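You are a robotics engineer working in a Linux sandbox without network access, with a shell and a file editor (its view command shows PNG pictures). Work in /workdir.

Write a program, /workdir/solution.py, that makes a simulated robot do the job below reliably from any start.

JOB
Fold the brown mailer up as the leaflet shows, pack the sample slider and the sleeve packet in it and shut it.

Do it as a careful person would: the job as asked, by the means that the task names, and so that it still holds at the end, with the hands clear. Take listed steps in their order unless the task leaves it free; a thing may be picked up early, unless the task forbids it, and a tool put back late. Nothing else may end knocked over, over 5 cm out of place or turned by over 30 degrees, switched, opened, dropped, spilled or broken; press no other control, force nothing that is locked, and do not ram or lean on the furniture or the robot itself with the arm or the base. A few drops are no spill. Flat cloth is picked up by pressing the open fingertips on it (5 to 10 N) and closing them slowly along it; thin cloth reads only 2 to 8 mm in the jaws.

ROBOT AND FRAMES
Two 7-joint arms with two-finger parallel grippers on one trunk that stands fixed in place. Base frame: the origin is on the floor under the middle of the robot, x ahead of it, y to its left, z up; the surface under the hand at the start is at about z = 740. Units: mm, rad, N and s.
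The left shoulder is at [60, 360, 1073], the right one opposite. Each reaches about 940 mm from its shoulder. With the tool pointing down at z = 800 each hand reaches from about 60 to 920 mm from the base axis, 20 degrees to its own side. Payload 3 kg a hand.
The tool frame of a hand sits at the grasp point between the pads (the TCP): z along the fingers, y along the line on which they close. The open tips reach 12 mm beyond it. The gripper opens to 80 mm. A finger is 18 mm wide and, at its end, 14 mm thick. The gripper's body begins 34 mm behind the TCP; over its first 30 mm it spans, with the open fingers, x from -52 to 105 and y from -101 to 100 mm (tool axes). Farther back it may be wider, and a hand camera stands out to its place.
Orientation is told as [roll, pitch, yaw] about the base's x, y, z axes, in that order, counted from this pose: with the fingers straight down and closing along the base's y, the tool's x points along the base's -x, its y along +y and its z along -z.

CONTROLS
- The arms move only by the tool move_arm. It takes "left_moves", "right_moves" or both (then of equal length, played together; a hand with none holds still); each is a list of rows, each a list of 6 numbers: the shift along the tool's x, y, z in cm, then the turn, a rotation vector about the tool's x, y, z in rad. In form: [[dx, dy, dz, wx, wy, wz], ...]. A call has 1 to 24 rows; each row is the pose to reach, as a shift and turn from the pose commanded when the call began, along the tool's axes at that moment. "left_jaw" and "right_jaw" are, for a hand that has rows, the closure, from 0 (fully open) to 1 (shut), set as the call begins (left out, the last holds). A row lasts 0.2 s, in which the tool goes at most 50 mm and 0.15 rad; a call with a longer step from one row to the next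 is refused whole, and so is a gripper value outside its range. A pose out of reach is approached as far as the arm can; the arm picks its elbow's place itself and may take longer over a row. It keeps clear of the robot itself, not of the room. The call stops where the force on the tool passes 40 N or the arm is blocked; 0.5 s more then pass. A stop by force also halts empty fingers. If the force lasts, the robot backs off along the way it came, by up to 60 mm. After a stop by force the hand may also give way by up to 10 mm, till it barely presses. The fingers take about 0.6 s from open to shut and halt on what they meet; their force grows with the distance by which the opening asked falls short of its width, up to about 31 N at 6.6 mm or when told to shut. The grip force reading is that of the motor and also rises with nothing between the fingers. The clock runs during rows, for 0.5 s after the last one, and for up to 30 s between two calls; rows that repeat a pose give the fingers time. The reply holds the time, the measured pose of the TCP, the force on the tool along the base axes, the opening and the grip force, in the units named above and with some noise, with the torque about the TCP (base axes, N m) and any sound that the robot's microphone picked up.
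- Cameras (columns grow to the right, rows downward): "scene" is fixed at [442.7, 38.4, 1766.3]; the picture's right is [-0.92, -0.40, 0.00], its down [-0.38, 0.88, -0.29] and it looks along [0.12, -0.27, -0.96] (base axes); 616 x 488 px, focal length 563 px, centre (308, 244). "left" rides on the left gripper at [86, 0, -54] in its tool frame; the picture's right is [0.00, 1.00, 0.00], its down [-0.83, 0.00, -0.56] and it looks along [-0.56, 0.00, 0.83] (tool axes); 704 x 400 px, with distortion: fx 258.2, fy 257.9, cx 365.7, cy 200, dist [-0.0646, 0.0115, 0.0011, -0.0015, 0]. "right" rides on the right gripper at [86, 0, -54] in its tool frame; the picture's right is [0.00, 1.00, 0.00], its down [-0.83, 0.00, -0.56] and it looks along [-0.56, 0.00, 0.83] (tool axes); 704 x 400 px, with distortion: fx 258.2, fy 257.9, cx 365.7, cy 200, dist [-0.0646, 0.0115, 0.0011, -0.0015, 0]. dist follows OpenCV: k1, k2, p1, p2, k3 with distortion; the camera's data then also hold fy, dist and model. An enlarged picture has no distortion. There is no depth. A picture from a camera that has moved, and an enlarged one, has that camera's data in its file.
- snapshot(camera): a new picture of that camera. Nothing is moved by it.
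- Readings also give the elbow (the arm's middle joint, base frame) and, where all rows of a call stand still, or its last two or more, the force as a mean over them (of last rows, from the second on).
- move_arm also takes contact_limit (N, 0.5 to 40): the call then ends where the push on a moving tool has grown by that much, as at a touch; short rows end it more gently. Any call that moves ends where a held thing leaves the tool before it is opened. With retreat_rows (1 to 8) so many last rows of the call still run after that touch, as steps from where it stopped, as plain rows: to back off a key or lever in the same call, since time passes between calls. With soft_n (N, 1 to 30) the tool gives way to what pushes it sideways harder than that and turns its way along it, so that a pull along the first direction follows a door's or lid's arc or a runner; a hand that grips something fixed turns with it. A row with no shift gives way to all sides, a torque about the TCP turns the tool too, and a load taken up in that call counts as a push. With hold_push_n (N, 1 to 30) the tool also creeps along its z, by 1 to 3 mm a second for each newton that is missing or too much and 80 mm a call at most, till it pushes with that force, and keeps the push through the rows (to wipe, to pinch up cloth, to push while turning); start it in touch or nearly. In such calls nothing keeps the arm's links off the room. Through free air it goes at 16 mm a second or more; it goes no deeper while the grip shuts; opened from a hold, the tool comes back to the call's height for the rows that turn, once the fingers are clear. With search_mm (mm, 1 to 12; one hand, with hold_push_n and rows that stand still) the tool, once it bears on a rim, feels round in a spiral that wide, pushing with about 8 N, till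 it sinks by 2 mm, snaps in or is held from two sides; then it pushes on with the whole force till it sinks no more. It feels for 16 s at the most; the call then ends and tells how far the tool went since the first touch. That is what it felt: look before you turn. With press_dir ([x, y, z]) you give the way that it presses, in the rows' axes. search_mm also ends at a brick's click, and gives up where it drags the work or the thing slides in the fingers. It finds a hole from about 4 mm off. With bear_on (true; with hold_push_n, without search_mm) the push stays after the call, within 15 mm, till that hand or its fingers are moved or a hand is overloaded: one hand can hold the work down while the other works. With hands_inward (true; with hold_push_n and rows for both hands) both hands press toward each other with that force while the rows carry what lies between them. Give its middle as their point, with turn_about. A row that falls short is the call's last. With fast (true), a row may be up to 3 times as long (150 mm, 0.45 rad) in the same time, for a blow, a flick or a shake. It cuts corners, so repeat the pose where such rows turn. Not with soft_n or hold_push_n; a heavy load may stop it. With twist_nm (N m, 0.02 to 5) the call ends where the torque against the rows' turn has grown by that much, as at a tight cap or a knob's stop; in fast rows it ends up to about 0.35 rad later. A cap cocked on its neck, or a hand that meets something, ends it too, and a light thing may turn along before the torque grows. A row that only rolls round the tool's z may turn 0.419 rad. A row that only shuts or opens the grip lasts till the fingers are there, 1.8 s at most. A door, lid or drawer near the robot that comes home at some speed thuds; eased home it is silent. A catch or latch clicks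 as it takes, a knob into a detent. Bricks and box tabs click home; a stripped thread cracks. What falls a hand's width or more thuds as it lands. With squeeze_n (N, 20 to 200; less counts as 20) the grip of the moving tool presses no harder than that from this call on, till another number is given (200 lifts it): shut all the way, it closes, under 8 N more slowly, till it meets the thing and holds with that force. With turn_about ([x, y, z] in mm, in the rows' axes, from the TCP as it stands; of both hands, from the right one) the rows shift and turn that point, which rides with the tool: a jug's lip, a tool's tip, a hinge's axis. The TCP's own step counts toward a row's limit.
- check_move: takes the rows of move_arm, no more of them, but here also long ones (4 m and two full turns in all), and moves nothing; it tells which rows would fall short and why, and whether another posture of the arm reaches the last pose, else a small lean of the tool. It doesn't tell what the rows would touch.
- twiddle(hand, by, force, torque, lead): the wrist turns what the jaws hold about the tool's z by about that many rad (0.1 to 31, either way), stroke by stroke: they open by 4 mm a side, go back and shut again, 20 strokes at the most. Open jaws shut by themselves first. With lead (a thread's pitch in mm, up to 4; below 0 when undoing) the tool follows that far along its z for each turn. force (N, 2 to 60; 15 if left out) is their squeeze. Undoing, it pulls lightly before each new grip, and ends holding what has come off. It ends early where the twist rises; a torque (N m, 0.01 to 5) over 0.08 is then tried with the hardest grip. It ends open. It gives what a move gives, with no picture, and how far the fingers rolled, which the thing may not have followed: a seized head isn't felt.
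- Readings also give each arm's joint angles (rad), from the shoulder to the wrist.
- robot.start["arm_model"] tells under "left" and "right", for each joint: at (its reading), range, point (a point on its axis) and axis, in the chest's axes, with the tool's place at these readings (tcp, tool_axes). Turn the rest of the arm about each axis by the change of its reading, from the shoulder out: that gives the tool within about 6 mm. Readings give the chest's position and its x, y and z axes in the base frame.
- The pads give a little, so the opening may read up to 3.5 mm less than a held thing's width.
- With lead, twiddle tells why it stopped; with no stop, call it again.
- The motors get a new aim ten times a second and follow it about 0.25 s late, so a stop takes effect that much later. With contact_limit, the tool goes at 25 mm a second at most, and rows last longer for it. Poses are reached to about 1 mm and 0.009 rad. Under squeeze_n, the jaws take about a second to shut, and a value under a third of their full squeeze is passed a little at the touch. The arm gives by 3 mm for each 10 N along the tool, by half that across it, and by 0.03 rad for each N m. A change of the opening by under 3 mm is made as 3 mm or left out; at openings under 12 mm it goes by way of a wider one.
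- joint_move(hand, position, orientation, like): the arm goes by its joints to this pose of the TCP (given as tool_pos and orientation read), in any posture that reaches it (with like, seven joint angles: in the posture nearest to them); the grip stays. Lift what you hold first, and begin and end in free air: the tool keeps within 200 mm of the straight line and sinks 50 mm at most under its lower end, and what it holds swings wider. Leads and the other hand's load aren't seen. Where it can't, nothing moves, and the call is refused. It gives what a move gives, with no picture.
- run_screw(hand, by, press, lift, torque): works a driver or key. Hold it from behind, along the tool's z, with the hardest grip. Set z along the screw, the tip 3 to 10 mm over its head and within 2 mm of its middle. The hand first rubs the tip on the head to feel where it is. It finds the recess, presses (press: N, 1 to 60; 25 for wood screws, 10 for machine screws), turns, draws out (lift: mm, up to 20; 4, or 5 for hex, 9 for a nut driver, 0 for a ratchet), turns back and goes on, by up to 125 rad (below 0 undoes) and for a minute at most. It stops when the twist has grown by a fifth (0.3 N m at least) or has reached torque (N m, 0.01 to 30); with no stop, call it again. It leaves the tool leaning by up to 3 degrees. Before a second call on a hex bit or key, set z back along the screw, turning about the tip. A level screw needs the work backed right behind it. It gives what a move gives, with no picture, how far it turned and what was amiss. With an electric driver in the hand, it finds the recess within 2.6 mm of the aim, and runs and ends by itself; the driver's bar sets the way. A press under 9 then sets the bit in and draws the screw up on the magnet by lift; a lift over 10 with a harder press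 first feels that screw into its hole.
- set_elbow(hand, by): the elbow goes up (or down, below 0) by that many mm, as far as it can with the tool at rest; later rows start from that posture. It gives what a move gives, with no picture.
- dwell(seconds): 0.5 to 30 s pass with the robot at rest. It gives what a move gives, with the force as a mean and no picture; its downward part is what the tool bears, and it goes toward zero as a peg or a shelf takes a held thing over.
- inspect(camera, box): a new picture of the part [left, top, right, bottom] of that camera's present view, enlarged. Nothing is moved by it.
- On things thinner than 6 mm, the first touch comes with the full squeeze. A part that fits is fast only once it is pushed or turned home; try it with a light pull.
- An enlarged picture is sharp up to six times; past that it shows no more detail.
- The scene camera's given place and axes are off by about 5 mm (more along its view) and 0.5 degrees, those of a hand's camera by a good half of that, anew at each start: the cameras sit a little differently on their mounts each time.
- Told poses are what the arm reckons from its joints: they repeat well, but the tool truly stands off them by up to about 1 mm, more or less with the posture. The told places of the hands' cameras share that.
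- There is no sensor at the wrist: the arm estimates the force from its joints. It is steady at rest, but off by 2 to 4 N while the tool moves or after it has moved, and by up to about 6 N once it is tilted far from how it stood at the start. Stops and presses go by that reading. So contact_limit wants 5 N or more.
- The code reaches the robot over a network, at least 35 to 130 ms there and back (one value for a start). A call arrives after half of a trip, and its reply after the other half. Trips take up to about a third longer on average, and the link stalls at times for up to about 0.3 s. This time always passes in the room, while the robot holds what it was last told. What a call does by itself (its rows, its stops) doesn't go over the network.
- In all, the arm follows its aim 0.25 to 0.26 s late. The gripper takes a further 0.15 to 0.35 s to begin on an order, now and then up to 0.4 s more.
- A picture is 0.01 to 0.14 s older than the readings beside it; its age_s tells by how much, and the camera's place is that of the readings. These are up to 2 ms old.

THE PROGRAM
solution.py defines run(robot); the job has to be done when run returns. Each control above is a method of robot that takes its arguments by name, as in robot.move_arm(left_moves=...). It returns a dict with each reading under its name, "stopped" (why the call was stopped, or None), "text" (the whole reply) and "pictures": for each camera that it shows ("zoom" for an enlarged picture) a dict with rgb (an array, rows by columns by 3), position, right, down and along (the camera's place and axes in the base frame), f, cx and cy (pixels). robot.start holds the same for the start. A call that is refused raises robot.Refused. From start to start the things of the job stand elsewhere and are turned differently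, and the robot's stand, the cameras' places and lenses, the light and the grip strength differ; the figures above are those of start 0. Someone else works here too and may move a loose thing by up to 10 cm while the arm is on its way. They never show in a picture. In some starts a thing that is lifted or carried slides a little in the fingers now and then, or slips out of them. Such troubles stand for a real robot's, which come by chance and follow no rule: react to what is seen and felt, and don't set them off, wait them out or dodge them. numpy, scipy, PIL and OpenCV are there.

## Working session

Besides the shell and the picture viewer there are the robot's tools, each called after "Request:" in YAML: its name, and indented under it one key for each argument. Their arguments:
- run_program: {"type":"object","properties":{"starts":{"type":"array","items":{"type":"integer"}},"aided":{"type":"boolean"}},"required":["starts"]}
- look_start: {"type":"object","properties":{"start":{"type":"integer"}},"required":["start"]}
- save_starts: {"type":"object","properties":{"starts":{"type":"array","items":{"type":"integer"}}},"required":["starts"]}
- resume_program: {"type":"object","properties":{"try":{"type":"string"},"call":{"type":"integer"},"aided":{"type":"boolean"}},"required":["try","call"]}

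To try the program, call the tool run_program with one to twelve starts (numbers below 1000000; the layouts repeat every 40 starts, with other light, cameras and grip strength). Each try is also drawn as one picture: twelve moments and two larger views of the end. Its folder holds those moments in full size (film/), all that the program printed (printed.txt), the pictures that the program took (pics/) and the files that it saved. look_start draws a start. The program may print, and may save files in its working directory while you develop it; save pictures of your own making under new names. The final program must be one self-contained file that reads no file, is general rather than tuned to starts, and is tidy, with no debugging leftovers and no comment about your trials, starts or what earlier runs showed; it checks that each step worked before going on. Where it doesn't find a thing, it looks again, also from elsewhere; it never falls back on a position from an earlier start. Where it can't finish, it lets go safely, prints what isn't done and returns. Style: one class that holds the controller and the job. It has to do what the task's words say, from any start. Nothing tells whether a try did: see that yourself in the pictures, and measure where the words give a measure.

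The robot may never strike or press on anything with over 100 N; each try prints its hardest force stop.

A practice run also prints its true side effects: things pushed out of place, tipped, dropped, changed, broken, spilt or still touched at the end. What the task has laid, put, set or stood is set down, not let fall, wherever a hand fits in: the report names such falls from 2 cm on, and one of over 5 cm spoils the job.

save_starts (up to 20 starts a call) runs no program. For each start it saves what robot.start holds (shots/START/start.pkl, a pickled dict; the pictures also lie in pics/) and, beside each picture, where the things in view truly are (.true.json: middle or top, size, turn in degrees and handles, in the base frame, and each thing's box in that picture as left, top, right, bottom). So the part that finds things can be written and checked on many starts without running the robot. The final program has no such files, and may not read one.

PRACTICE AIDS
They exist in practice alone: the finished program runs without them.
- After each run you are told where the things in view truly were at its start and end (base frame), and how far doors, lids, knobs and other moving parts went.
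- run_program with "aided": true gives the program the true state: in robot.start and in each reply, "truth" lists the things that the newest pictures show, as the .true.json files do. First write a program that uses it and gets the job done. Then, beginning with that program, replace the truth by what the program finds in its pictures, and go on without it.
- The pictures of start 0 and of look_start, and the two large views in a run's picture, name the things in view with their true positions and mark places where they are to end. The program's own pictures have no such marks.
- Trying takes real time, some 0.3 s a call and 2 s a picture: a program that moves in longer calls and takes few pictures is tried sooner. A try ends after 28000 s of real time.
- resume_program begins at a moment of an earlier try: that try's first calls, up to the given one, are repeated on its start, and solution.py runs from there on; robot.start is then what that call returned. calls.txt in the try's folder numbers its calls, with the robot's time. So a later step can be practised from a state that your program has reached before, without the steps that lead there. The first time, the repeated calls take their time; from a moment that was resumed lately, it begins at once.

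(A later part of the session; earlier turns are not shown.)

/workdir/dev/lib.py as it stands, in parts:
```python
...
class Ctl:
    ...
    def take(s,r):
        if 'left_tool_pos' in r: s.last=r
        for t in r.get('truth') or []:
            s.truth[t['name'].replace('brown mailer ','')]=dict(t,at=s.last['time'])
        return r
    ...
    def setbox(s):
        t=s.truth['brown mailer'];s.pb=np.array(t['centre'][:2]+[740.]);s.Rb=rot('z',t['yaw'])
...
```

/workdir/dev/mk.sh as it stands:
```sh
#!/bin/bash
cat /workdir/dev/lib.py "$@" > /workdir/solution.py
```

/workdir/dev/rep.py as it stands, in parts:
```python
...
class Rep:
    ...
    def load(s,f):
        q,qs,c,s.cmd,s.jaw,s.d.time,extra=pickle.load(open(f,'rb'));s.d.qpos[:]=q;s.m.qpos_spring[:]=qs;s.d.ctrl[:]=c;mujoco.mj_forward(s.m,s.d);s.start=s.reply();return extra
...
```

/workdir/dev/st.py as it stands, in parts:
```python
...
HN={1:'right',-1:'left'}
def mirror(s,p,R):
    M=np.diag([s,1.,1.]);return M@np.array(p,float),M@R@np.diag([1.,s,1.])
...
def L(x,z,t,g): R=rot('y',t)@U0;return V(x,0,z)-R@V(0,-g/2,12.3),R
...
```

View /tmp/v.png

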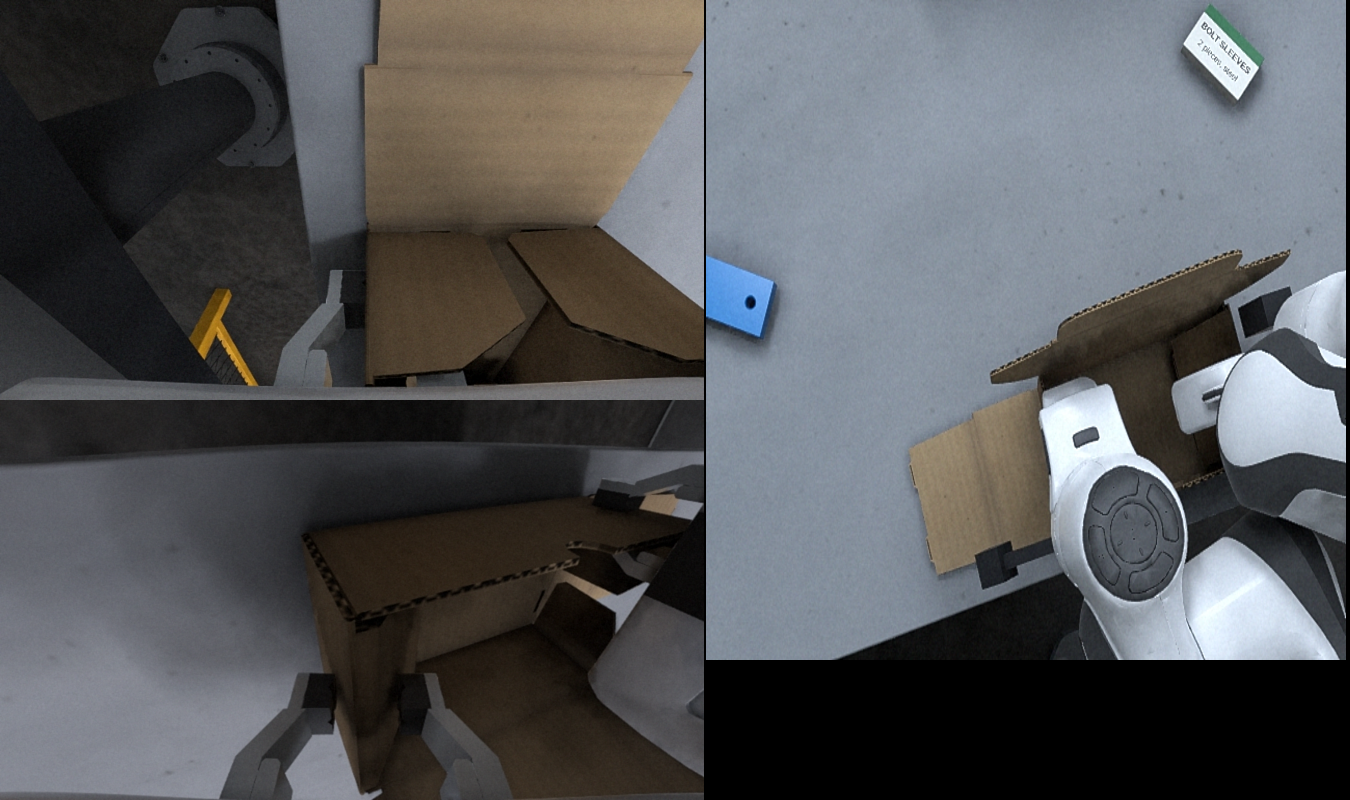

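```bash
cd /workdir; python - <<'E'
import pickle,numpy as np
s=pickle.load(open('shots/6/start.pkl','rb'))
np.set_printoptions(precision=3,suppress=True)
m=s['arm_model']['right'];print(type(m), m.keys() if isinstance(m,dict) else '')
print(m)
E
cat > dev/e8.py <<'E'
def probe(c,s,poses):
    h=HN[s];p0,Ra=c.cmd[h];rows=[]
    for p,R in poses:
        p,R=c.P(*mirror(s,p,R));rows.append([float(v) for v in np.r_[Ra.T@(p-p0)/10,Rot.from_matrix(Ra.T@R).as_rotvec()]])
    r=c.r.check_move(**{h+'_moves':rows});return r['text'][:330]
def run(robot):
    c=Ctl(robot);c.setbox()
    P=[L(96,40,55,42),L(95.5,40,25,42),L(95.5,36,0,42)]+[L(x,23,0,42) for x in(95,85,75,65,55,45)]
    for h,by in(('right',0),('right',-60),('right',-60),('left',-80)):
        if by: c.take(robot.set_elbow(hand=h,by=by))
        for k in('left','right'): print(k,c.last[k+'_elbow'],c.last[k+'_joint angles'])
        print(probe(c,1,P))
E
dev/mk.sh dev/st.py dev/e8.py
```

```text
<class 'dict'> dict_keys(['at', 'range', 'point', 'axis', 'slides', 'tcp', 'tool_axes'])
{'at': [0.3084, 0.06528, 0.08744, 2.11255, -0.00698, 0.96464, 0.39933], 'range': [[-2.86234, 2.86234], [-1.72788, 1.72788], [-2.86234, 2.86234], [0.10472, 3.03687], [-2.86234, 2.86234], [-0.57596, 3.12414], [-3.64774, 2.07694]], 'point': [[60.0, -360.0, 0.0], [60.0, -360.0, 0.0], [79.6, -353.8, 315.3], [155.6, -322.0, 310.0], [489.8, -181.5, 158.8], [489.8, -181.5, 158.8], [570.8, -147.3, 51.8]], 'axis': [[0.0, 0.0, 1.0], [-0.3035, 0.9528, 0.0], [0.0621, 0.0198, 0.9979], [-0.3853, 0.9228, 0.0057], [0.7569, 0.3196, -0.5701], [-0.3891, 0.9212, -0.0001], [-0.0004, -0.0003, -1.0]], 'slides': [False, False, False, False, False, False, False], 'tcp': [570.8, -147.3, -48.2], 'tool_axes': [[-1.0, -0.0002, 0.0004], [-0.0002, 1.0, -0.0003], [-0.0004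, -0.0003, -1.0]]}
```

Request:
resume_program:
  try: "runs/031_start6"
  call: 120
  aided: true

```text
start 6: the program ran to its end; ended at 269 s after 7 calls; force stops 0; side effects: sample box front is still touched; sample box left back ear is still touched; picture: runs/032_start6/film.png
truly, at the start (base frame, mm): brown mailer middle [496.0, 14.0, 741.0], turned 90.0 degrees; sample slider middle [631.0, 370.0, 749.0], turned -123.0 degrees; brown mailer inside top [492.0, 14.0, 743.0], turned 90.0 degrees; sleeve packet middle [674.0, -159.0, 749.0], turned -146.0 degrees; brown mailer left front ear middle [580.0, -100.0, 741.0], turned to -0.0 degrees (shut 90.0, open 0.0); brown mailer left wall top middle [496.0, -146.0, 741.0], turned to 0.0 degrees (shut 90.0, open 0.0); brown mailer left inner wall middle [496.0, -180.0, 741.0], turned to 0.0 degrees (shut 90.0, open 0.0); brown mailer left outer wall middle [496.0, -111.0, 741.0], turned to -0.0 degrees (shut 90.0, open 0.0); brown mailer front wall middle [581.0, 14.0, 741.0], turned to 0.0 degrees (shut 90.0, open 0.0); brown mailer left back ear middle [412.0, -100.0, 741.0], turned to 0.0 degrees (shut 90.0, open 0.0); brown mailer right inner wall middle [496.0, 208.0, 741.0], turned to 0.0 degrees (shut 90.0, open 0.0); brown mailer right wall top middle [496.0, 174.0, 741.0], turned to 0.0 degrees (shut 90.0, open 0.0); brown mailer right front ear middle [580.0, 128.0, 741.0], turned to -0.0 degrees (shut 90.0, open 0.0); brown mailer right outer wall middle [496.0, 139.0, 741.0], turned to -0.0 degrees (shut 90.0, open 0.0); brown mailer back wall middle [410.0, 14.0, 741.0], turned to -0.0 degrees (shut 90.0, open 0.0); brown mailer right back ear middle [412.0, 128.0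, 741.0], turned to -0.0 degrees (shut 90.0, open 0.0)
truly, at the end (base frame, mm): brown mailer middle [424.0, -2.0, 742.0], turned -90.0 degrees; sample slider middle [631.0, 370.0, 749.0], turned -123.0 degrees; brown mailer inside top [428.0, -2.0, 743.0], turned -90.0 degrees; sleeve packet middle [674.0, -159.0, 749.0], turned -146.0 degrees; brown mailer left front ear middle [394.0, 88.0, 771.0], turned to 91.1 degrees (shut 90.0, open 0.0); brown mailer right inner wall middle [424.0, -166.0, 813.0], turned to 1.4 degrees (shut 90.0, open 0.0); brown mailer front wall middle [370.0, -2.0, 773.0], turned to 91.1 degrees (shut 90.0, open 0.0); brown mailer left outer wall middle [423.0, 123.0, 742.0], turned to 0.8 degrees (shut 90.0, open 0.0); brown mailer left back ear middle [456.0, 89.0, 774.0], turned to 89.4 degrees (shut 90.0, open 0.0); brown mailer right wall top middle [424.0, -143.0, 788.0], turned to 1.3 degrees (shut 90.0, open 0.0); brown mailer left wall top middle [423.0, 158.0, 742.0], turned to 0.2 degrees (shut 90.0, open 0.0); brown mailer right outer wall middle [424.0, -118.0, 764.0], turned to 44.2 degrees (shut 90.0, open 0.0); brown mailer left inner wall middle [423.0, 192.0, 743.0], turned to -0.0 degrees (shut 90.0, open 0.0); brown mailer back wall middle [481.0, -1.0, 773.0], turned to 84.1 degrees (shut 90.0, open 0.0); brown mailer left lid wing middle [489.0, 104.0, 856.0], turned to -0.1 degrees (shut 90.0, open 0.0); brown mailer right back ear middle [458.0, -96.0, 774.0], turned to 79.8 degrees (shut 90.0, open 0.0)
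truly, parts that move: brown mailer left front ear turns from 90 (shut) to 0 (open) degrees: -0 at the start, -0 to 91.2 on the way, 91.1 at the end; brown mailer left wall top turns from 90 (shut) to 0 (open) degrees: 0 at the start, 0 to 0.2 on the way, 0.2 at the end; brown mailer left inner wall turns from 90 (shut) to 0 (open) degrees: 0 at the start, 0 to 0 on the way, -0 at the end; brown mailer left outer wall turns from 90 (shut) to 0 (open) degrees: -0 at the start, -0 to 8.2 on the way, 0.8 at the end; brown mailer front wall turns from 90 (shut) to 0 (open) degrees: 0 at the start, 0 to 91.7 on the way, 91.1 at the end; brown mailer left back ear turns from 90 (shut) to 0 (open) degrees: 0 at the start, 0 to 90.5 on the way, 89.4 at the end; brown mailer right inner wall turns from 90 (shut) to 0 (open) degrees: 0 at the start, 0 to 6.1 on the way, 1.4 at the end; brown mailer right wall top turns from 90 (shut) to 0 (open) degrees: 0 at the start, 0 to 1.3 on the way, 1.3 at the end
left [-54.9, 68.9, 1167.8] [-0.942, -1.182, 1.909, 2.468, 1.56, 1.087, -1.765]
right [223.8, -361.2, 1355.0] [-0.007, 0.271, 0.009, 2.63, 1.407, 0.974, -1.279]
right hand would fall short: row 3, 4, 5, 6, 7, 8, 9 (row 3: the arm would meet the other arm; short by 13.0 mm and 0.419 rad; no clear posture reaches the last pose from here; it does with the tool turned by [0.262, 0.0, 0.0] rad about the base axes)
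left [-54.9, 68.9, 1167.8] [-0.942, -1.182, 1.909, 2.466, 1.56, 1.087, -1.763]
right [210.9, -176.1, 1296.1] [1.206, 0.688, -1.157, 2.627, 1.695, 1.545, -1.29]
right hand would fall short: row 3, 4, 5, 6, 7, 8, 9 (row 3: the arm would meet the other arm; short by 13.0 mm and 0.401 rad; no clear posture reaches the last pose from here; it does with the tool turned by [0.262, 0.0, 0.0] rad about the base axes)
left [-54.9, 68.9, 1167.8] [-0.942, -1.182, 1.909, 2.466, 1.56, 1.089, -1.765]
right [210.9, -175.1, 1294.9] [1.208, 0.691, -1.159, 2.628, 1.696, 1.55, -1.288]
right hand would fall short: row 3, 4, 5, 6, 7, 8, 9 (row 3: the arm would meet the other arm; short by 13.0 mm and 0.401 rad; no clear posture reaches the last pose from here; it does with the tool turned by [0.262, 0.0, 0.0] rad about the base axes)
left [-84.0, 68.0, 1101.0] [-0.866, -1.412, 1.847, 2.47, 1.676, 1.304, -1.754]
right [211.0, -174.9, 1295.9] [1.21, 0.691, -1.161, 2.628, 1.696, 1.55, -1.288]
right hand would fall short: row 3, 4, 5, 6, 7, 8, 9 (row 3: the arm would meet the other arm; short by 13.0 mm and 0.401 rad; no clear posture reaches the last pose from here; it does with the tool turned by [0.262, 0.0, 0.0] rad about the base axes)
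```

```bash
cd /workdir; ls; ls dev; cat dev/lib.py
```

```text
dev
pics
runs
shots
solution.py
start0
e1.py
e2.py
e3.py
e4.py
e5.py
e6.py
e7.py
e8.py
last.sh
lib.py
mk.sh
rect.py
rep.py
st.py
t.sh
import numpy as np, json, cv2, time
from PIL import Image
from scipy.spatial.transform import Rotation as Rot
R0=np.diag([-1.,1.,-1.])
def rpy2R(o): return Rot.from_euler('xyz',o).as_matrix()@R0
def R2rpy(R): return Rot.from_matrix(R@R0).as_euler('xyz')
def rot(axis,deg):
    a={'x':[1,0,0],'y':[0,1,0],'z':[0,0,1]}.get(axis,None) if isinstance(axis,str) else axis
    a=np.array(a,float); return Rot.from_rotvec(a/np.linalg.norm(a)*np.radians(deg)).as_matrix()
def frame(z,x):
    z=np.array(z,float);z/=np.linalg.norm(z);x=np.array(x,float);x-=z*(x@z);x/=np.linalg.norm(x)
    return np.column_stack([x,np.cross(z,x),z])
def project(pic,P):
    P=np.atleast_2d(P)-pic['position']
    v=np.stack([P@pic['right'],P@pic['down'],P@pic['along']],1)
    x,y=v[:,0]/v[:,2],v[:,1]/v[:,2]
    if pic.get('dist') is not None:
        k1,k2,p1,p2,k3=pic['dist'];r2=x*x+y*y;g=1+k1*r2+k2*r2**2+k3*r2**3
        x,y=x*g+2*p1*x*y+p2*(r2+2*x*x),y*g+p1*(r2+2*y*y)+2*p2*x*y
    return np.stack([pic['cx']+pic['f']*x,pic['cy']+pic.get('fy',pic['f'])*y],1)
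def loadpic(path):
    d=json.load(open(path[:-4]+'.json'))
    for k in ('position','right','down','along'): d[k]=np.array(d[k])
    d['rgb']=np.array(Image.open(path).convert('RGB'));return d
class Ctl:
    def __init__(s,robot):
        s.r=robot;s.last=robot.start;s.cmd={};s.truth={};s.seen={};s.take(robot.start)
        for h in('left','right'): s.sync(h)
    def take(s,r):
        if 'left_tool_pos' in r: s.last=r
        for t in r.get('truth') or []:
            s.truth[t['name'].replace('brown mailer ','')]=dict(t,at=s.last['time'])
        return r
    def pose(s,h): return np.array(s.last[h+'_tool_pos'],float),rpy2R(s.last[h+'_orientation'])
    def sync(s,h): s.cmd[h]=s.pose(h)
    def force(s,h): return np.array(s.last[h+'_wrist_force'])
    def jm(s,h,p,R,**k):
        s.take(s.r.joint_move(hand=h,position=[float(a) for a in p],orientation=[float(a) for a in R2rpy(R)],**k));s.cmd[h]=(np.array(p,float),R)
    def go(s,paths,step=40,astep=0.13,jaws={},hold=0,**kw):
        "paths: hand -> list of (p,R); equal lengths"
        hs=list(paths);n=len(paths[hs[0]]);rows={h:[] for h in hs};prev={h:s.cmd[h] for h in hs}
        for i in range(n):
            m=1
            for h in hs:
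                p,R=paths[h][i];p0,Ra=prev[h]
                m=max(m,int(np.ceil(np.linalg.norm(p-p0)/step-1e-6)),int(np.ceil(Rot.from_matrix(Ra.T@R).magnitude()/astep-1e-6)))
            for h in hs:
                p,R=paths[h][i];p=np.array(p,float);p0,Ra=prev[h];w=Rot.from_matrix(Ra.T@R).as_rotvec()
                for j in range(1,m+1): rows[h].append((p0+(p-p0)*j/m,Ra@Rot.from_rotvec(w*j/m).as_matrix()))
                prev[h]=(p,R)
        for h in hs: rows[h]+= [rows[h][-1]]*hold
        N=len(rows[hs[0]])
        for a in range(0,N,24):
            args=dict(kw)
            for h in hs:
                p0,Ra=s.cmd[h]
                args[h+'_moves']=[[float(v) for v in np.r_[Ra.T@(p-p0)/10,Rot.from_matrix(Ra.T@R).as_rotvec()]] for p,R in rows[h][a:a+24]]
                if h in jaws and a==0: args[h+'_jaw']=jaws[h]
            r=s.take(s.r.move_arm(**args))
            notes=[l for l in r['text'].split('\n') if l and not l.startswith(('left_','right_','time','chest','left joints','right joints','stops so far'))]
            if notes: print('  NOTE',[n.replace('(the readings are from after the stop); the commanded pose is now the measured one','').replace('the force on the tool passed its limit ','') for n in notes])
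            if r['stopped']:
                for h in ('left','right'): s.sync(h)
                return r
            for h in hs: s.cmd[h]=rows[h][a:a+24][-1]
            if any('short' in l for l in notes):
                for h in hs: s.sync(h)
        return r
    def show(s,tag='',parts=()):
        l=s.last
        print(tag,'t=%.1f'%l['time'],*['%s %s e%s F%s g%.0f'%(h[0].upper(),np.round(s.B(s.pose(h)[0]),1).tolist(),np.round(s.Rb.T@(s.pose(h)[0]-s.cmd[h][0]),1).tolist(),np.round(s.Rb.T@s.force(h),1).tolist(),l[h+'_finger_gap']) for h in('left','right')],{k:(s.truth[k]['now'] if s.truth[k]['at']==l['time'] else '?') for k in parts if k in s.truth})
    def setbox(s):
        t=s.truth['brown mailer'];s.pb=np.array(t['centre'][:2]+[740.]);s.Rb=rot('z',t['yaw'])
    def W(s,p): return s.pb+s.Rb@np.array(p,float)
    def B(s,p): return s.Rb.T@(p-s.pb)
    def P(s,p,R): return (s.W(p),s.Rb@R)
    def mv(s,h,p,R=None,**k):
        R=s.cmd[h][1] if R is None else s.Rb@R
        return s.go({h:[(s.W(p),R)]},**k)
    def tr(s,parts):
        s.take(s.r.dwell(seconds=0.5));return {k:s.truth[k]['now'] for k in parts if k in s.truth}
    def note(s,tag,parts=None):
        l=s.last;A={k:v['now'] for k,v in s.truth.items() if 'now' in v and v['at']==l['time'] and (abs(v['now']-s.seen.get(k,0))>1.5 if parts is None else any(p in k for p in parts))}
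        s.seen.update(A)
        sh=lambda k:k.replace('right ','R.').replace('left ','L.').replace(' wall','').replace(' flap','').replace('lid w','w')
        t=s.truth['brown mailer']
        print(f"[{tag}] t={l['time']:.0f} box={np.round(s.B(np.array(t['centre'])),1).tolist()},{t['yaw']:.1f}",*['%s F%s g%.0f'%(h[0].upper(),np.round(s.Rb.T@s.force(h)).astype(int).tolist(),l[h+'_finger_gap']) for h in('left','right')],' '.join(f'{sh(k)}={v:.0f}' for k,v in A.items()))
        if type(s.r).__name__=='Rep': print('      ',s.r.contacts())
    def view(s,*a,**k):
        if type(s.r).__name__=='Rep': s.r.view(*a,**k)
```

```bash
cd /workdir; cat dev/st.py; cat dev/e8.py; cat dev/mk.sh dev/t.sh dev/last.sh
```

```text
def D(a): return np.radians(a)
def cs(a): return np.cos(D(a)),np.sin(D(a))
def V(*a): return np.array(a,float)
HN={1:'right',-1:'left'}
def mirror(s,p,R):
    M=np.diag([s,1.,1.]);return M@np.array(p,float),M@R@np.diag([1.,s,1.])
def path(c,s,poses,jaw=None,**k):
    "poses are given for the right hand, in the box frame"
    h=HN[s];return c.go({h:[c.P(*mirror(s,p,R)) for p,R in poses]},jaws={} if jaw is None else {h:jaw},**k)
def jump(c,s,p,R): c.jm(HN[s],*c.P(*mirror(s,p,R)))
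DOWN=frame([0,0,-1],[1,0,0])          # closing along box y, camera outward
def lean(a): return rot('y',a)@DOWN   # wrist leans outward
def wallgrip(th,psi,x=55,r=52,beta=0,dz=0,comp=0):
    "hand on the front wall while the floor stands at th about the back crease"
    ct,st=cs(th);cp,sp=cs(psi)
    q=V(x,54-(108-comp)*ct-r*cp,1.5+dz+(108-comp)*st+r*sp)
    return q,rot('x',90-psi)@lean(beta)
def drop(R):
    "how far the closed fingertips reach below the TCP"
    return abs(R[2,0])*8.9+abs(R[2,1])*13+abs(R[2,2])*12.3
def press(c,s,p,R,n=12,half=13):
    "bear down on the card at p"
    h=HN[s];p=V(*p)+V(0,0,abs(R[2,0])*8.9+abs(R[2,1])*half+abs(R[2,2])*12.3)
    path(c,s,[(p+V(0,0,12),R)]);path(c,s,[(p+V(0,0,3),R)],step=5)
    path(c,s,[(p-V(0,0,n/2.8),R)],step=1.2);print('press',h,c.force(h))
def jaw(c,s,v): c.go({HN[s]:[c.cmd[HN[s]]]},jaws={HN[s]:v})
U0=frame([0,0,-1],[0,-1,0])           # closing along box x, camera to the front
def tip(p,R,y): return V(*p)-R@V(0,y,8),R
def grip(th=0,psi=90,comp=0,dz=0): return wallgrip(th,psi,55,50,15,dz,comp)
def backfold(c):
    R=rot('x',35)@lean(15)
    def edge(a,r=62.3):
        ca,sa=cs(a);return V(55,-54-r*ca-1.5*sa,1.5+r*sa-1.5*ca)-R@V(0,40,4),R
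    H=rot('x',-20)@frame([0,0,-1],[0,1,0])
    jump(c,-1,V(25,10,120),H);jump(c,1,edge(0,75)[0]+V(0,0,70),R)
    jaw(c,-1,0);jaw(c,1,0);press(c,-1,(25,15,3),H,18)
    path(c,1,[edge(0,75),edge(-8,75),edge(-8)],step=20);c.note('at')
    path(c,1,[edge(a) for a in range(0,65,8)],step=8);c.note('lifted');c.view(90,5,tag='lifted')
    path(c,1,[grip(0,55)],step=10)
    path(c,1,[grip(0,55)],jaw=1,hold=5);c.note('pinch');c.view(90,5,tag='pinch')
    path(c,-1,[(V(25,15,35),H),(V(60,205,60),H)],jaw=0.75)
    jump(c,-1,V(60,200,60),lean(30));press(c,-1,(60,200,3),lean(30),15)
    path(c,1,[grip(0,a) for a in (65,78,90)]);c.note('up')
    path(c,1,[grip(t,max(90,t-8),comp=min(1,t/15)) for t in range(8,113,8)]);c.note('112');c.view(90,5,tag='112')
    path(c,-1,[(V(60,200,22),lean(30)),(V(70,222,30),lean(30)),(V(250,222,110),lean(30))])
    path(c,1,[grip(t,max(90,t-8),comp=1) for t in range(118,143,6)]);c.note('145');c.view(90,5,tag='145')
    c.take(c.r.dwell(seconds=9))
    path(c,1,[grip(t,max(90,t-8),comp=0) for t in list(range(140,0,-10))]+[grip()]);bear(c,1);c.note('back');c.view(90,5,tag='back')
def trace(c,s,poses,tag,**k):
    if type(c.r).__name__!='Rep' or tag not in TRACE: path(c,s,poses,**k);return c.note(tag)
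    for i,p in enumerate(poses): path(c,s,[p],**k);c.note(tag+str(i));c.view(VIEW[0]*s,VIEW[1],tag=tag+str(i),span=VIEW[2])
import os
TRACE=os.environ.get('TRACE','').split();VIEW=eval(os.environ.get('VIEW','(60,50,400)'))
def bear(c,s,n=10):
    "lower the hand until it bears on the work with about n newtons"
    h=HN[s]
    for _ in range(5):
        p,R=c.cmd[h];e=(c.pose(h)[0]-p)[2]*2.8
        if abs(e-n)<2.5: break
        c.go({h:[(p-V(0,0,min(4,(n-e)/2.8)),R)]},step=1.3)
    print('bear',h,round(c.B(c.pose(h)[0])[2],1),c.force(h))
def ears(c,s):
    g=lambda x,y,z=32:tip((x,y,z),U0,46.5)
    jump(c,s,*g(165,-80,100));jaw(c,s,0)
    trace(c,s,[g(165,-80),g(126,-75),g(124,-50),g(114,-33),g(98,-24),g(78,-20),g(60,-21),g(50,-26)],'f',step=10)
    c.take(c.r.dwell(seconds=3))
    trace(c,s,[g(60,-21),g(78,-20),g(98,-22),g(125,-22),g(190,-22,90)],'f-off',step=15)
    f=lambda x,y,z=28:tip((x,y,z),lean(38),-21.5)
    jump(c,s,*f(190,88,90));jaw(c,s,1-30/80)
    trace(c,s,[f(170,88),f(126,88),f(126,60),f(120,40),f(111,20),f(140,30),f(180,40)],'b1',step=12)
    F=rot('x',22)@U0
    g=lambda x,y,z=33:tip((x,y,z),F,46.5)
    jump(c,s,*g(175,30,60));jaw(c,s,0)
    trace(c,s,[g(158,30),g(155,60),g(138,58),g(124,40),g(106,24),g(92,20),g(78,22),g(62,30),g(52,38)],'b2',step=10)
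    c.take(c.r.dwell(seconds=3))
    trace(c,s,[g(62,30),g(78,22),g(102,18),g(125,18),g(190,20,90)],'b2-off',step=15)
def deep(psi): return wallgrip(0,psi,76,29.5,0)
def swap(c,s,pose):
    "hand s takes over the front wall"
    p,R=pose;jump(c,s,p+V(15,0,80),R);jaw(c,s,0.8)
    path(c,s,[(p+V(0,0,55),R),pose],step=15);path(c,s,[pose],jaw=1,hold=4);c.note('both')
    p,R=held(c,-s);jaw(c,-s,0.8);path(c,-s,[(p+V(0,0,60),R),(p+V(150,0,110),R)]);bear(c,s);c.note('swapped')
def pitch(c,s,a,**k):
    "turn the held front wall inward by a degrees"
    base=held(c,s);n=int(np.ceil(abs(a)/4));path(c,s,[turned(base,'x',-a*i/n,(0,-54,0)) for i in range(1,n+1)],**k)
def held(c,s): return mirror(s,c.B(c.cmd[HN[s]][0]),c.Rb.T@c.cmd[HN[s]][1])
def turned(pose,axis,a,o):
    p,R=pose;Q=rot(axis,a);return V(*o)+Q@(p-V(*o)),Q@R
def upright(c,s):
    "pull the lid forward by its wing so that the back wall stands"
    f=lambda x,y,z=84:tip((x,y,z),rot('y',72)@frame([0,0,-1],[-1,0,0]),40)
    jump(c,s,*f(190,105));jaw(c,s,0)
    trace(c,s,[f(107,105),f(107,43)],'upright',step=12)
    pitch(c,-s,7.5);c.note('clamped')
    trace(c,s,[f(107,75),f(122,100,110),f(122,145,115),f(122,120,115),f(190,120,115)],'let go',step=15)
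def rolled(a,pose):
    p,R=pose;Q=rot('y',a);o=V(93.3,0,0);return o+Q@(p-o),Q@R
def L(x,z,t,g): R=rot('y',t)@U0;return V(x,0,z)-R@V(0,-g/2,12.3),R
def side(c,s):
    H=HN[-s];base=mirror(-s,c.B(c.pose(H)[0]),R0)[0],held(c,-s)[1]
    jump(c,s,*L(260,80,40,80));jaw(c,s,0)
    path(c,-s,[base]+[rolled(a,base) for a in (2,4,6,8)]);c.note('rolled')
    trace(c,s,[L(250,16,40,80),L(205,16,40,80)],'under',step=15)
    path(c,-s,[rolled(a,base) for a in (6,4,2,0)]);bear(c,-s,12);c.note('down')
    arc=lambda a,r:L(93.3+r*cs(a)[0]+2*cs(a)[1],1.5+r*cs(a)[1]-2*cs(a)[0],40,80)
    trace(c,s,[arc(a,110) for a in (20,35,50,65,80,95)],'lift',step=15)
    c.take(c.r.dwell(seconds=2))
    trace(c,s,[arc(75,110),arc(55,112),L(185,130,40,80),L(230,130,40,80)],'loose',step=20)
def rollover(c,s):
    G=42;jump(c,s,*L(240,130,40,80))
    path(c,s,[L(240,50,55,G)],jaw=1-G/80,hold=3)
    trace(c,s,[L(190,40,55,G),L(150,40,55,G),L(120,40,55,G),L(96,40,55,G),L(95.5,40,40,G),L(95.5,40,25,G),L(95.5,40,12,G),L(95.5,36,0,G),L(95.5,23,0,G)],'roll',step=10,astep=0.08)
    for g in (32,22,12):
        path(c,s,[L(95.5,23,0,g)],jaw=1-g/80,hold=3);c.note('g%d'%g);c.view(0,10,tag='g',span=400)
    path(c,s,[L(95,23,0,9.8)],jaw=1,hold=4);c.note('shut')
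    pitch(c,-s,-3);c.note('eased')
    path(c,s,[L(95,16,0,9.8)],step=1.3);c.note('pressed')
    path(c,s,[L(95,23,0,9.8)],step=4)
    jaw(c,s,0.7);c.note('opened');path(c,s,[L(95,100,0,9.8),L(200,130,0,9.8)]);c.note('left it')
def table_edge(p):
    xs=np.arange(230,520,2.);ys=np.arange(-450,450,5.)
    X,Y=np.meshgrid(xs,ys,indexing='ij');uv=project(p,np.c_[X.ravel(),Y.ravel(),np.full(X.size,740)]).astype(np.float32)
    im=cv2.remap(p['rgb'],uv[:,0].reshape(X.shape),uv[:,1].reshape(X.shape),cv2.INTER_LINEAR).astype(float).mean(2)+1
    g=np.clip(np.log(im[4:]/im[:-4]),-.5,.5).mean(1);return xs[2+g.argmax()]
def park(c):
    c.jm('left',V(350,600,1100),R0);c.jm('right',V(350,-600,1100),R0)
def drag(c,goal):
    c.setbox();yaw=c.truth['brown mailer']['yaw'];d=(-90-yaw+180)%360-180
    a=c.pb+V(0,0,11.5);b=V(*goal,751.5)
    c.jm('right',a+V(0,0,100),rot('z',-d/2)@R0)
    c.go({'right':[(a+V(0,0,10),rot('z',-d/2)@R0)]},jaws={'right':0});c.go({'right':[(a,rot('z',-d/2)@R0)]},step=3);c.note('press')
    c.go({'right':[(b,rot('z',d/2)@R0)]},step=10,astep=0.06);c.note('dragged')
    c.go({'right':[(b+V(0,0,150),rot('z',d/2)@R0)]});c.setbox();print(c.pb,c.truth['brown mailer']['yaw'])
def wrap(a): return (a+180)%360-180
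def touch(c,spots,R=R0,top=755.3):
    "press both closed hands down on the given spots; returns measured heights"
    c.go({h:[(V(*p,top+8),R)] for h,p in spots.items()},jaws={h:1 for h in spots})
    c.go({h:[(V(*p,top-3.5),R)] for h,p in spots.items()},step=4,hold=1)
    z={h:c.pose(h)[0][2] for h in spots};print('touch',z,[c.force(h).tolist() for h in spots])
    c.go({h:[(V(*p,top+12),R)] for h,p in spots.items()});return z
def notch(p,yaw,sx,sy,gap):
    Rz=rot('z',yaw);half=lambda n:8.9*abs(n[0])+13*abs(n[1])
    return (V(*p,0)+Rz@V(sx*(139.6+gap+half(Rz[:,0])),sy*(55.5+gap+half(Rz[:,1])),0))[:2]
def cage(c,goal,turn):
    for _ in range(4):
        c.setbox();p0=c.pb[:2];y0=c.truth['brown mailer']['yaw']
        left=wrap(-90-y0)
        if abs(left)>100 and left*turn<0: left+=360*turn
        if abs(left)<2 and np.linalg.norm(p0-goal)<5: return
        best=None
        for sx in(1,-1):
            for sy in(1,-1):
                lam=wrap(y0+np.degrees(np.arctan2(sy*66,sx*150))+90)
                if abs(lam)>78: continue
                d=np.clip(lam+left,-78,78)-lam
                k=(round(abs(left-d)),max(abs(lam),abs(lam+d)))
                if best is None or k<best[0]: best=(k,sx,sy,d)
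        _,sx,sy,d=best;p1=p0+(goal-p0)*(d/left if abs(left)>20 else 1);print('stroke',sx,sy,d,p1)
        S={'right':(sx,sy),'left':(-sx,-sy)}
        on={h:c.W([s[0]*145,0,0])[:2] for h,s in S.items()}
        out={h:notch(p0,y0,*s,12) for h,s in S.items()}
        on={h:(c.W([s[0]*120,0,0])[:2]) for h,s in S.items()}
        c.go({h:[(V(p0[0],p0[1]+(250 if h=='left' else -250),880),R0),(V(*out[h],860),R0)] for h in S})
        z={h:752.3 for h in S}
        c.go({h:[(V(*out[h],762),R0)] for h in S},jaws={h:1 for h in S})
        dz={h:1.3 for h in S}
        def to(pts,**k):
            r=c.go({h:[(V(*q[h],z[h]+dz[h]),R0) for q in pts] for h in S},**k)
            e={h:c.pose(h)[0][2]-z[h] for h in S};print(' %.1f/%.1f'%tuple(e.values()),end='')
            for h in S: dz[h]+=0.8*(1.3-e[h])
        to([out]);to([out])
        to([{h:notch(p0,y0,*s,1) for h,s in S.items()}],step=4)
        n=int(np.ceil((abs(D(d))*165+np.linalg.norm(p1-p0))/40))
        for i in range(n):
            to([{h:notch(p0+(p1-p0)*t,y0+d*t,*s,1) for h,s in S.items()} for t in (i+np.arange(1,5)/4)/n])
        c.go({h:[(V(*notch(p1,y0+d,*s,5),765),R0),(V(*notch(p1,y0+d,*s,5),860),R0)] for h,s in S.items()})
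        t=c.truth['brown mailer'];print('\nerr',np.array(t['centre'][:2])-p1,wrap(t['yaw']-y0-d))
def probe(c,s,poses):
    h=HN[s];p0,Ra=c.cmd[h];rows=[]
    for p,R in poses:
        p,R=c.P(*mirror(s,p,R));rows.append([float(v) for v in np.r_[Ra.T@(p-p0)/10,Rot.from_matrix(Ra.T@R).as_rotvec()]])
    r=c.r.check_move(**{h+'_moves':rows});return r['text'][:330]
def run(robot):
    c=Ctl(robot);c.setbox()
    P=[L(96,40,55,42),L(95.5,40,25,42),L(95.5,36,0,42)]+[L(x,23,0,42) for x in(95,85,75,65,55,45)]
    for h,by in(('right',0),('right',-60),('right',-60),('left',-80)):
        if by: c.take(robot.set_elbow(hand=h,by=by))
        for k in('left','right'): print(k,c.last[k+'_elbow'],c.last[k+'_joint angles'])
        print(probe(c,1,P))
#!/bin/bash
cat /workdir/dev/lib.py "$@" > /workdir/solution.py
#!/bin/bash
# run an experiment on the local replica; REP holds its arguments
cd /workdir/dev; (cat lib.py "$@"; echo "
if __name__=='__main__':
    from rep import Rep,K
    r=Rep($REP);t0=time.time();run(r);print('real %.0f s'%(time.time()-t0))
    if r.film: r.sheet()") > /tmp/t$$.py; PYTHONPATH=/workdir/dev:$PYTHONPATH python /tmp/t$$.py; rm /tmp/t$$.py
#!/bin/bash
d=$(ls -d /workdir/runs/* | sort -V | tail -1); echo $d; date; cat $d/printed.txt
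```

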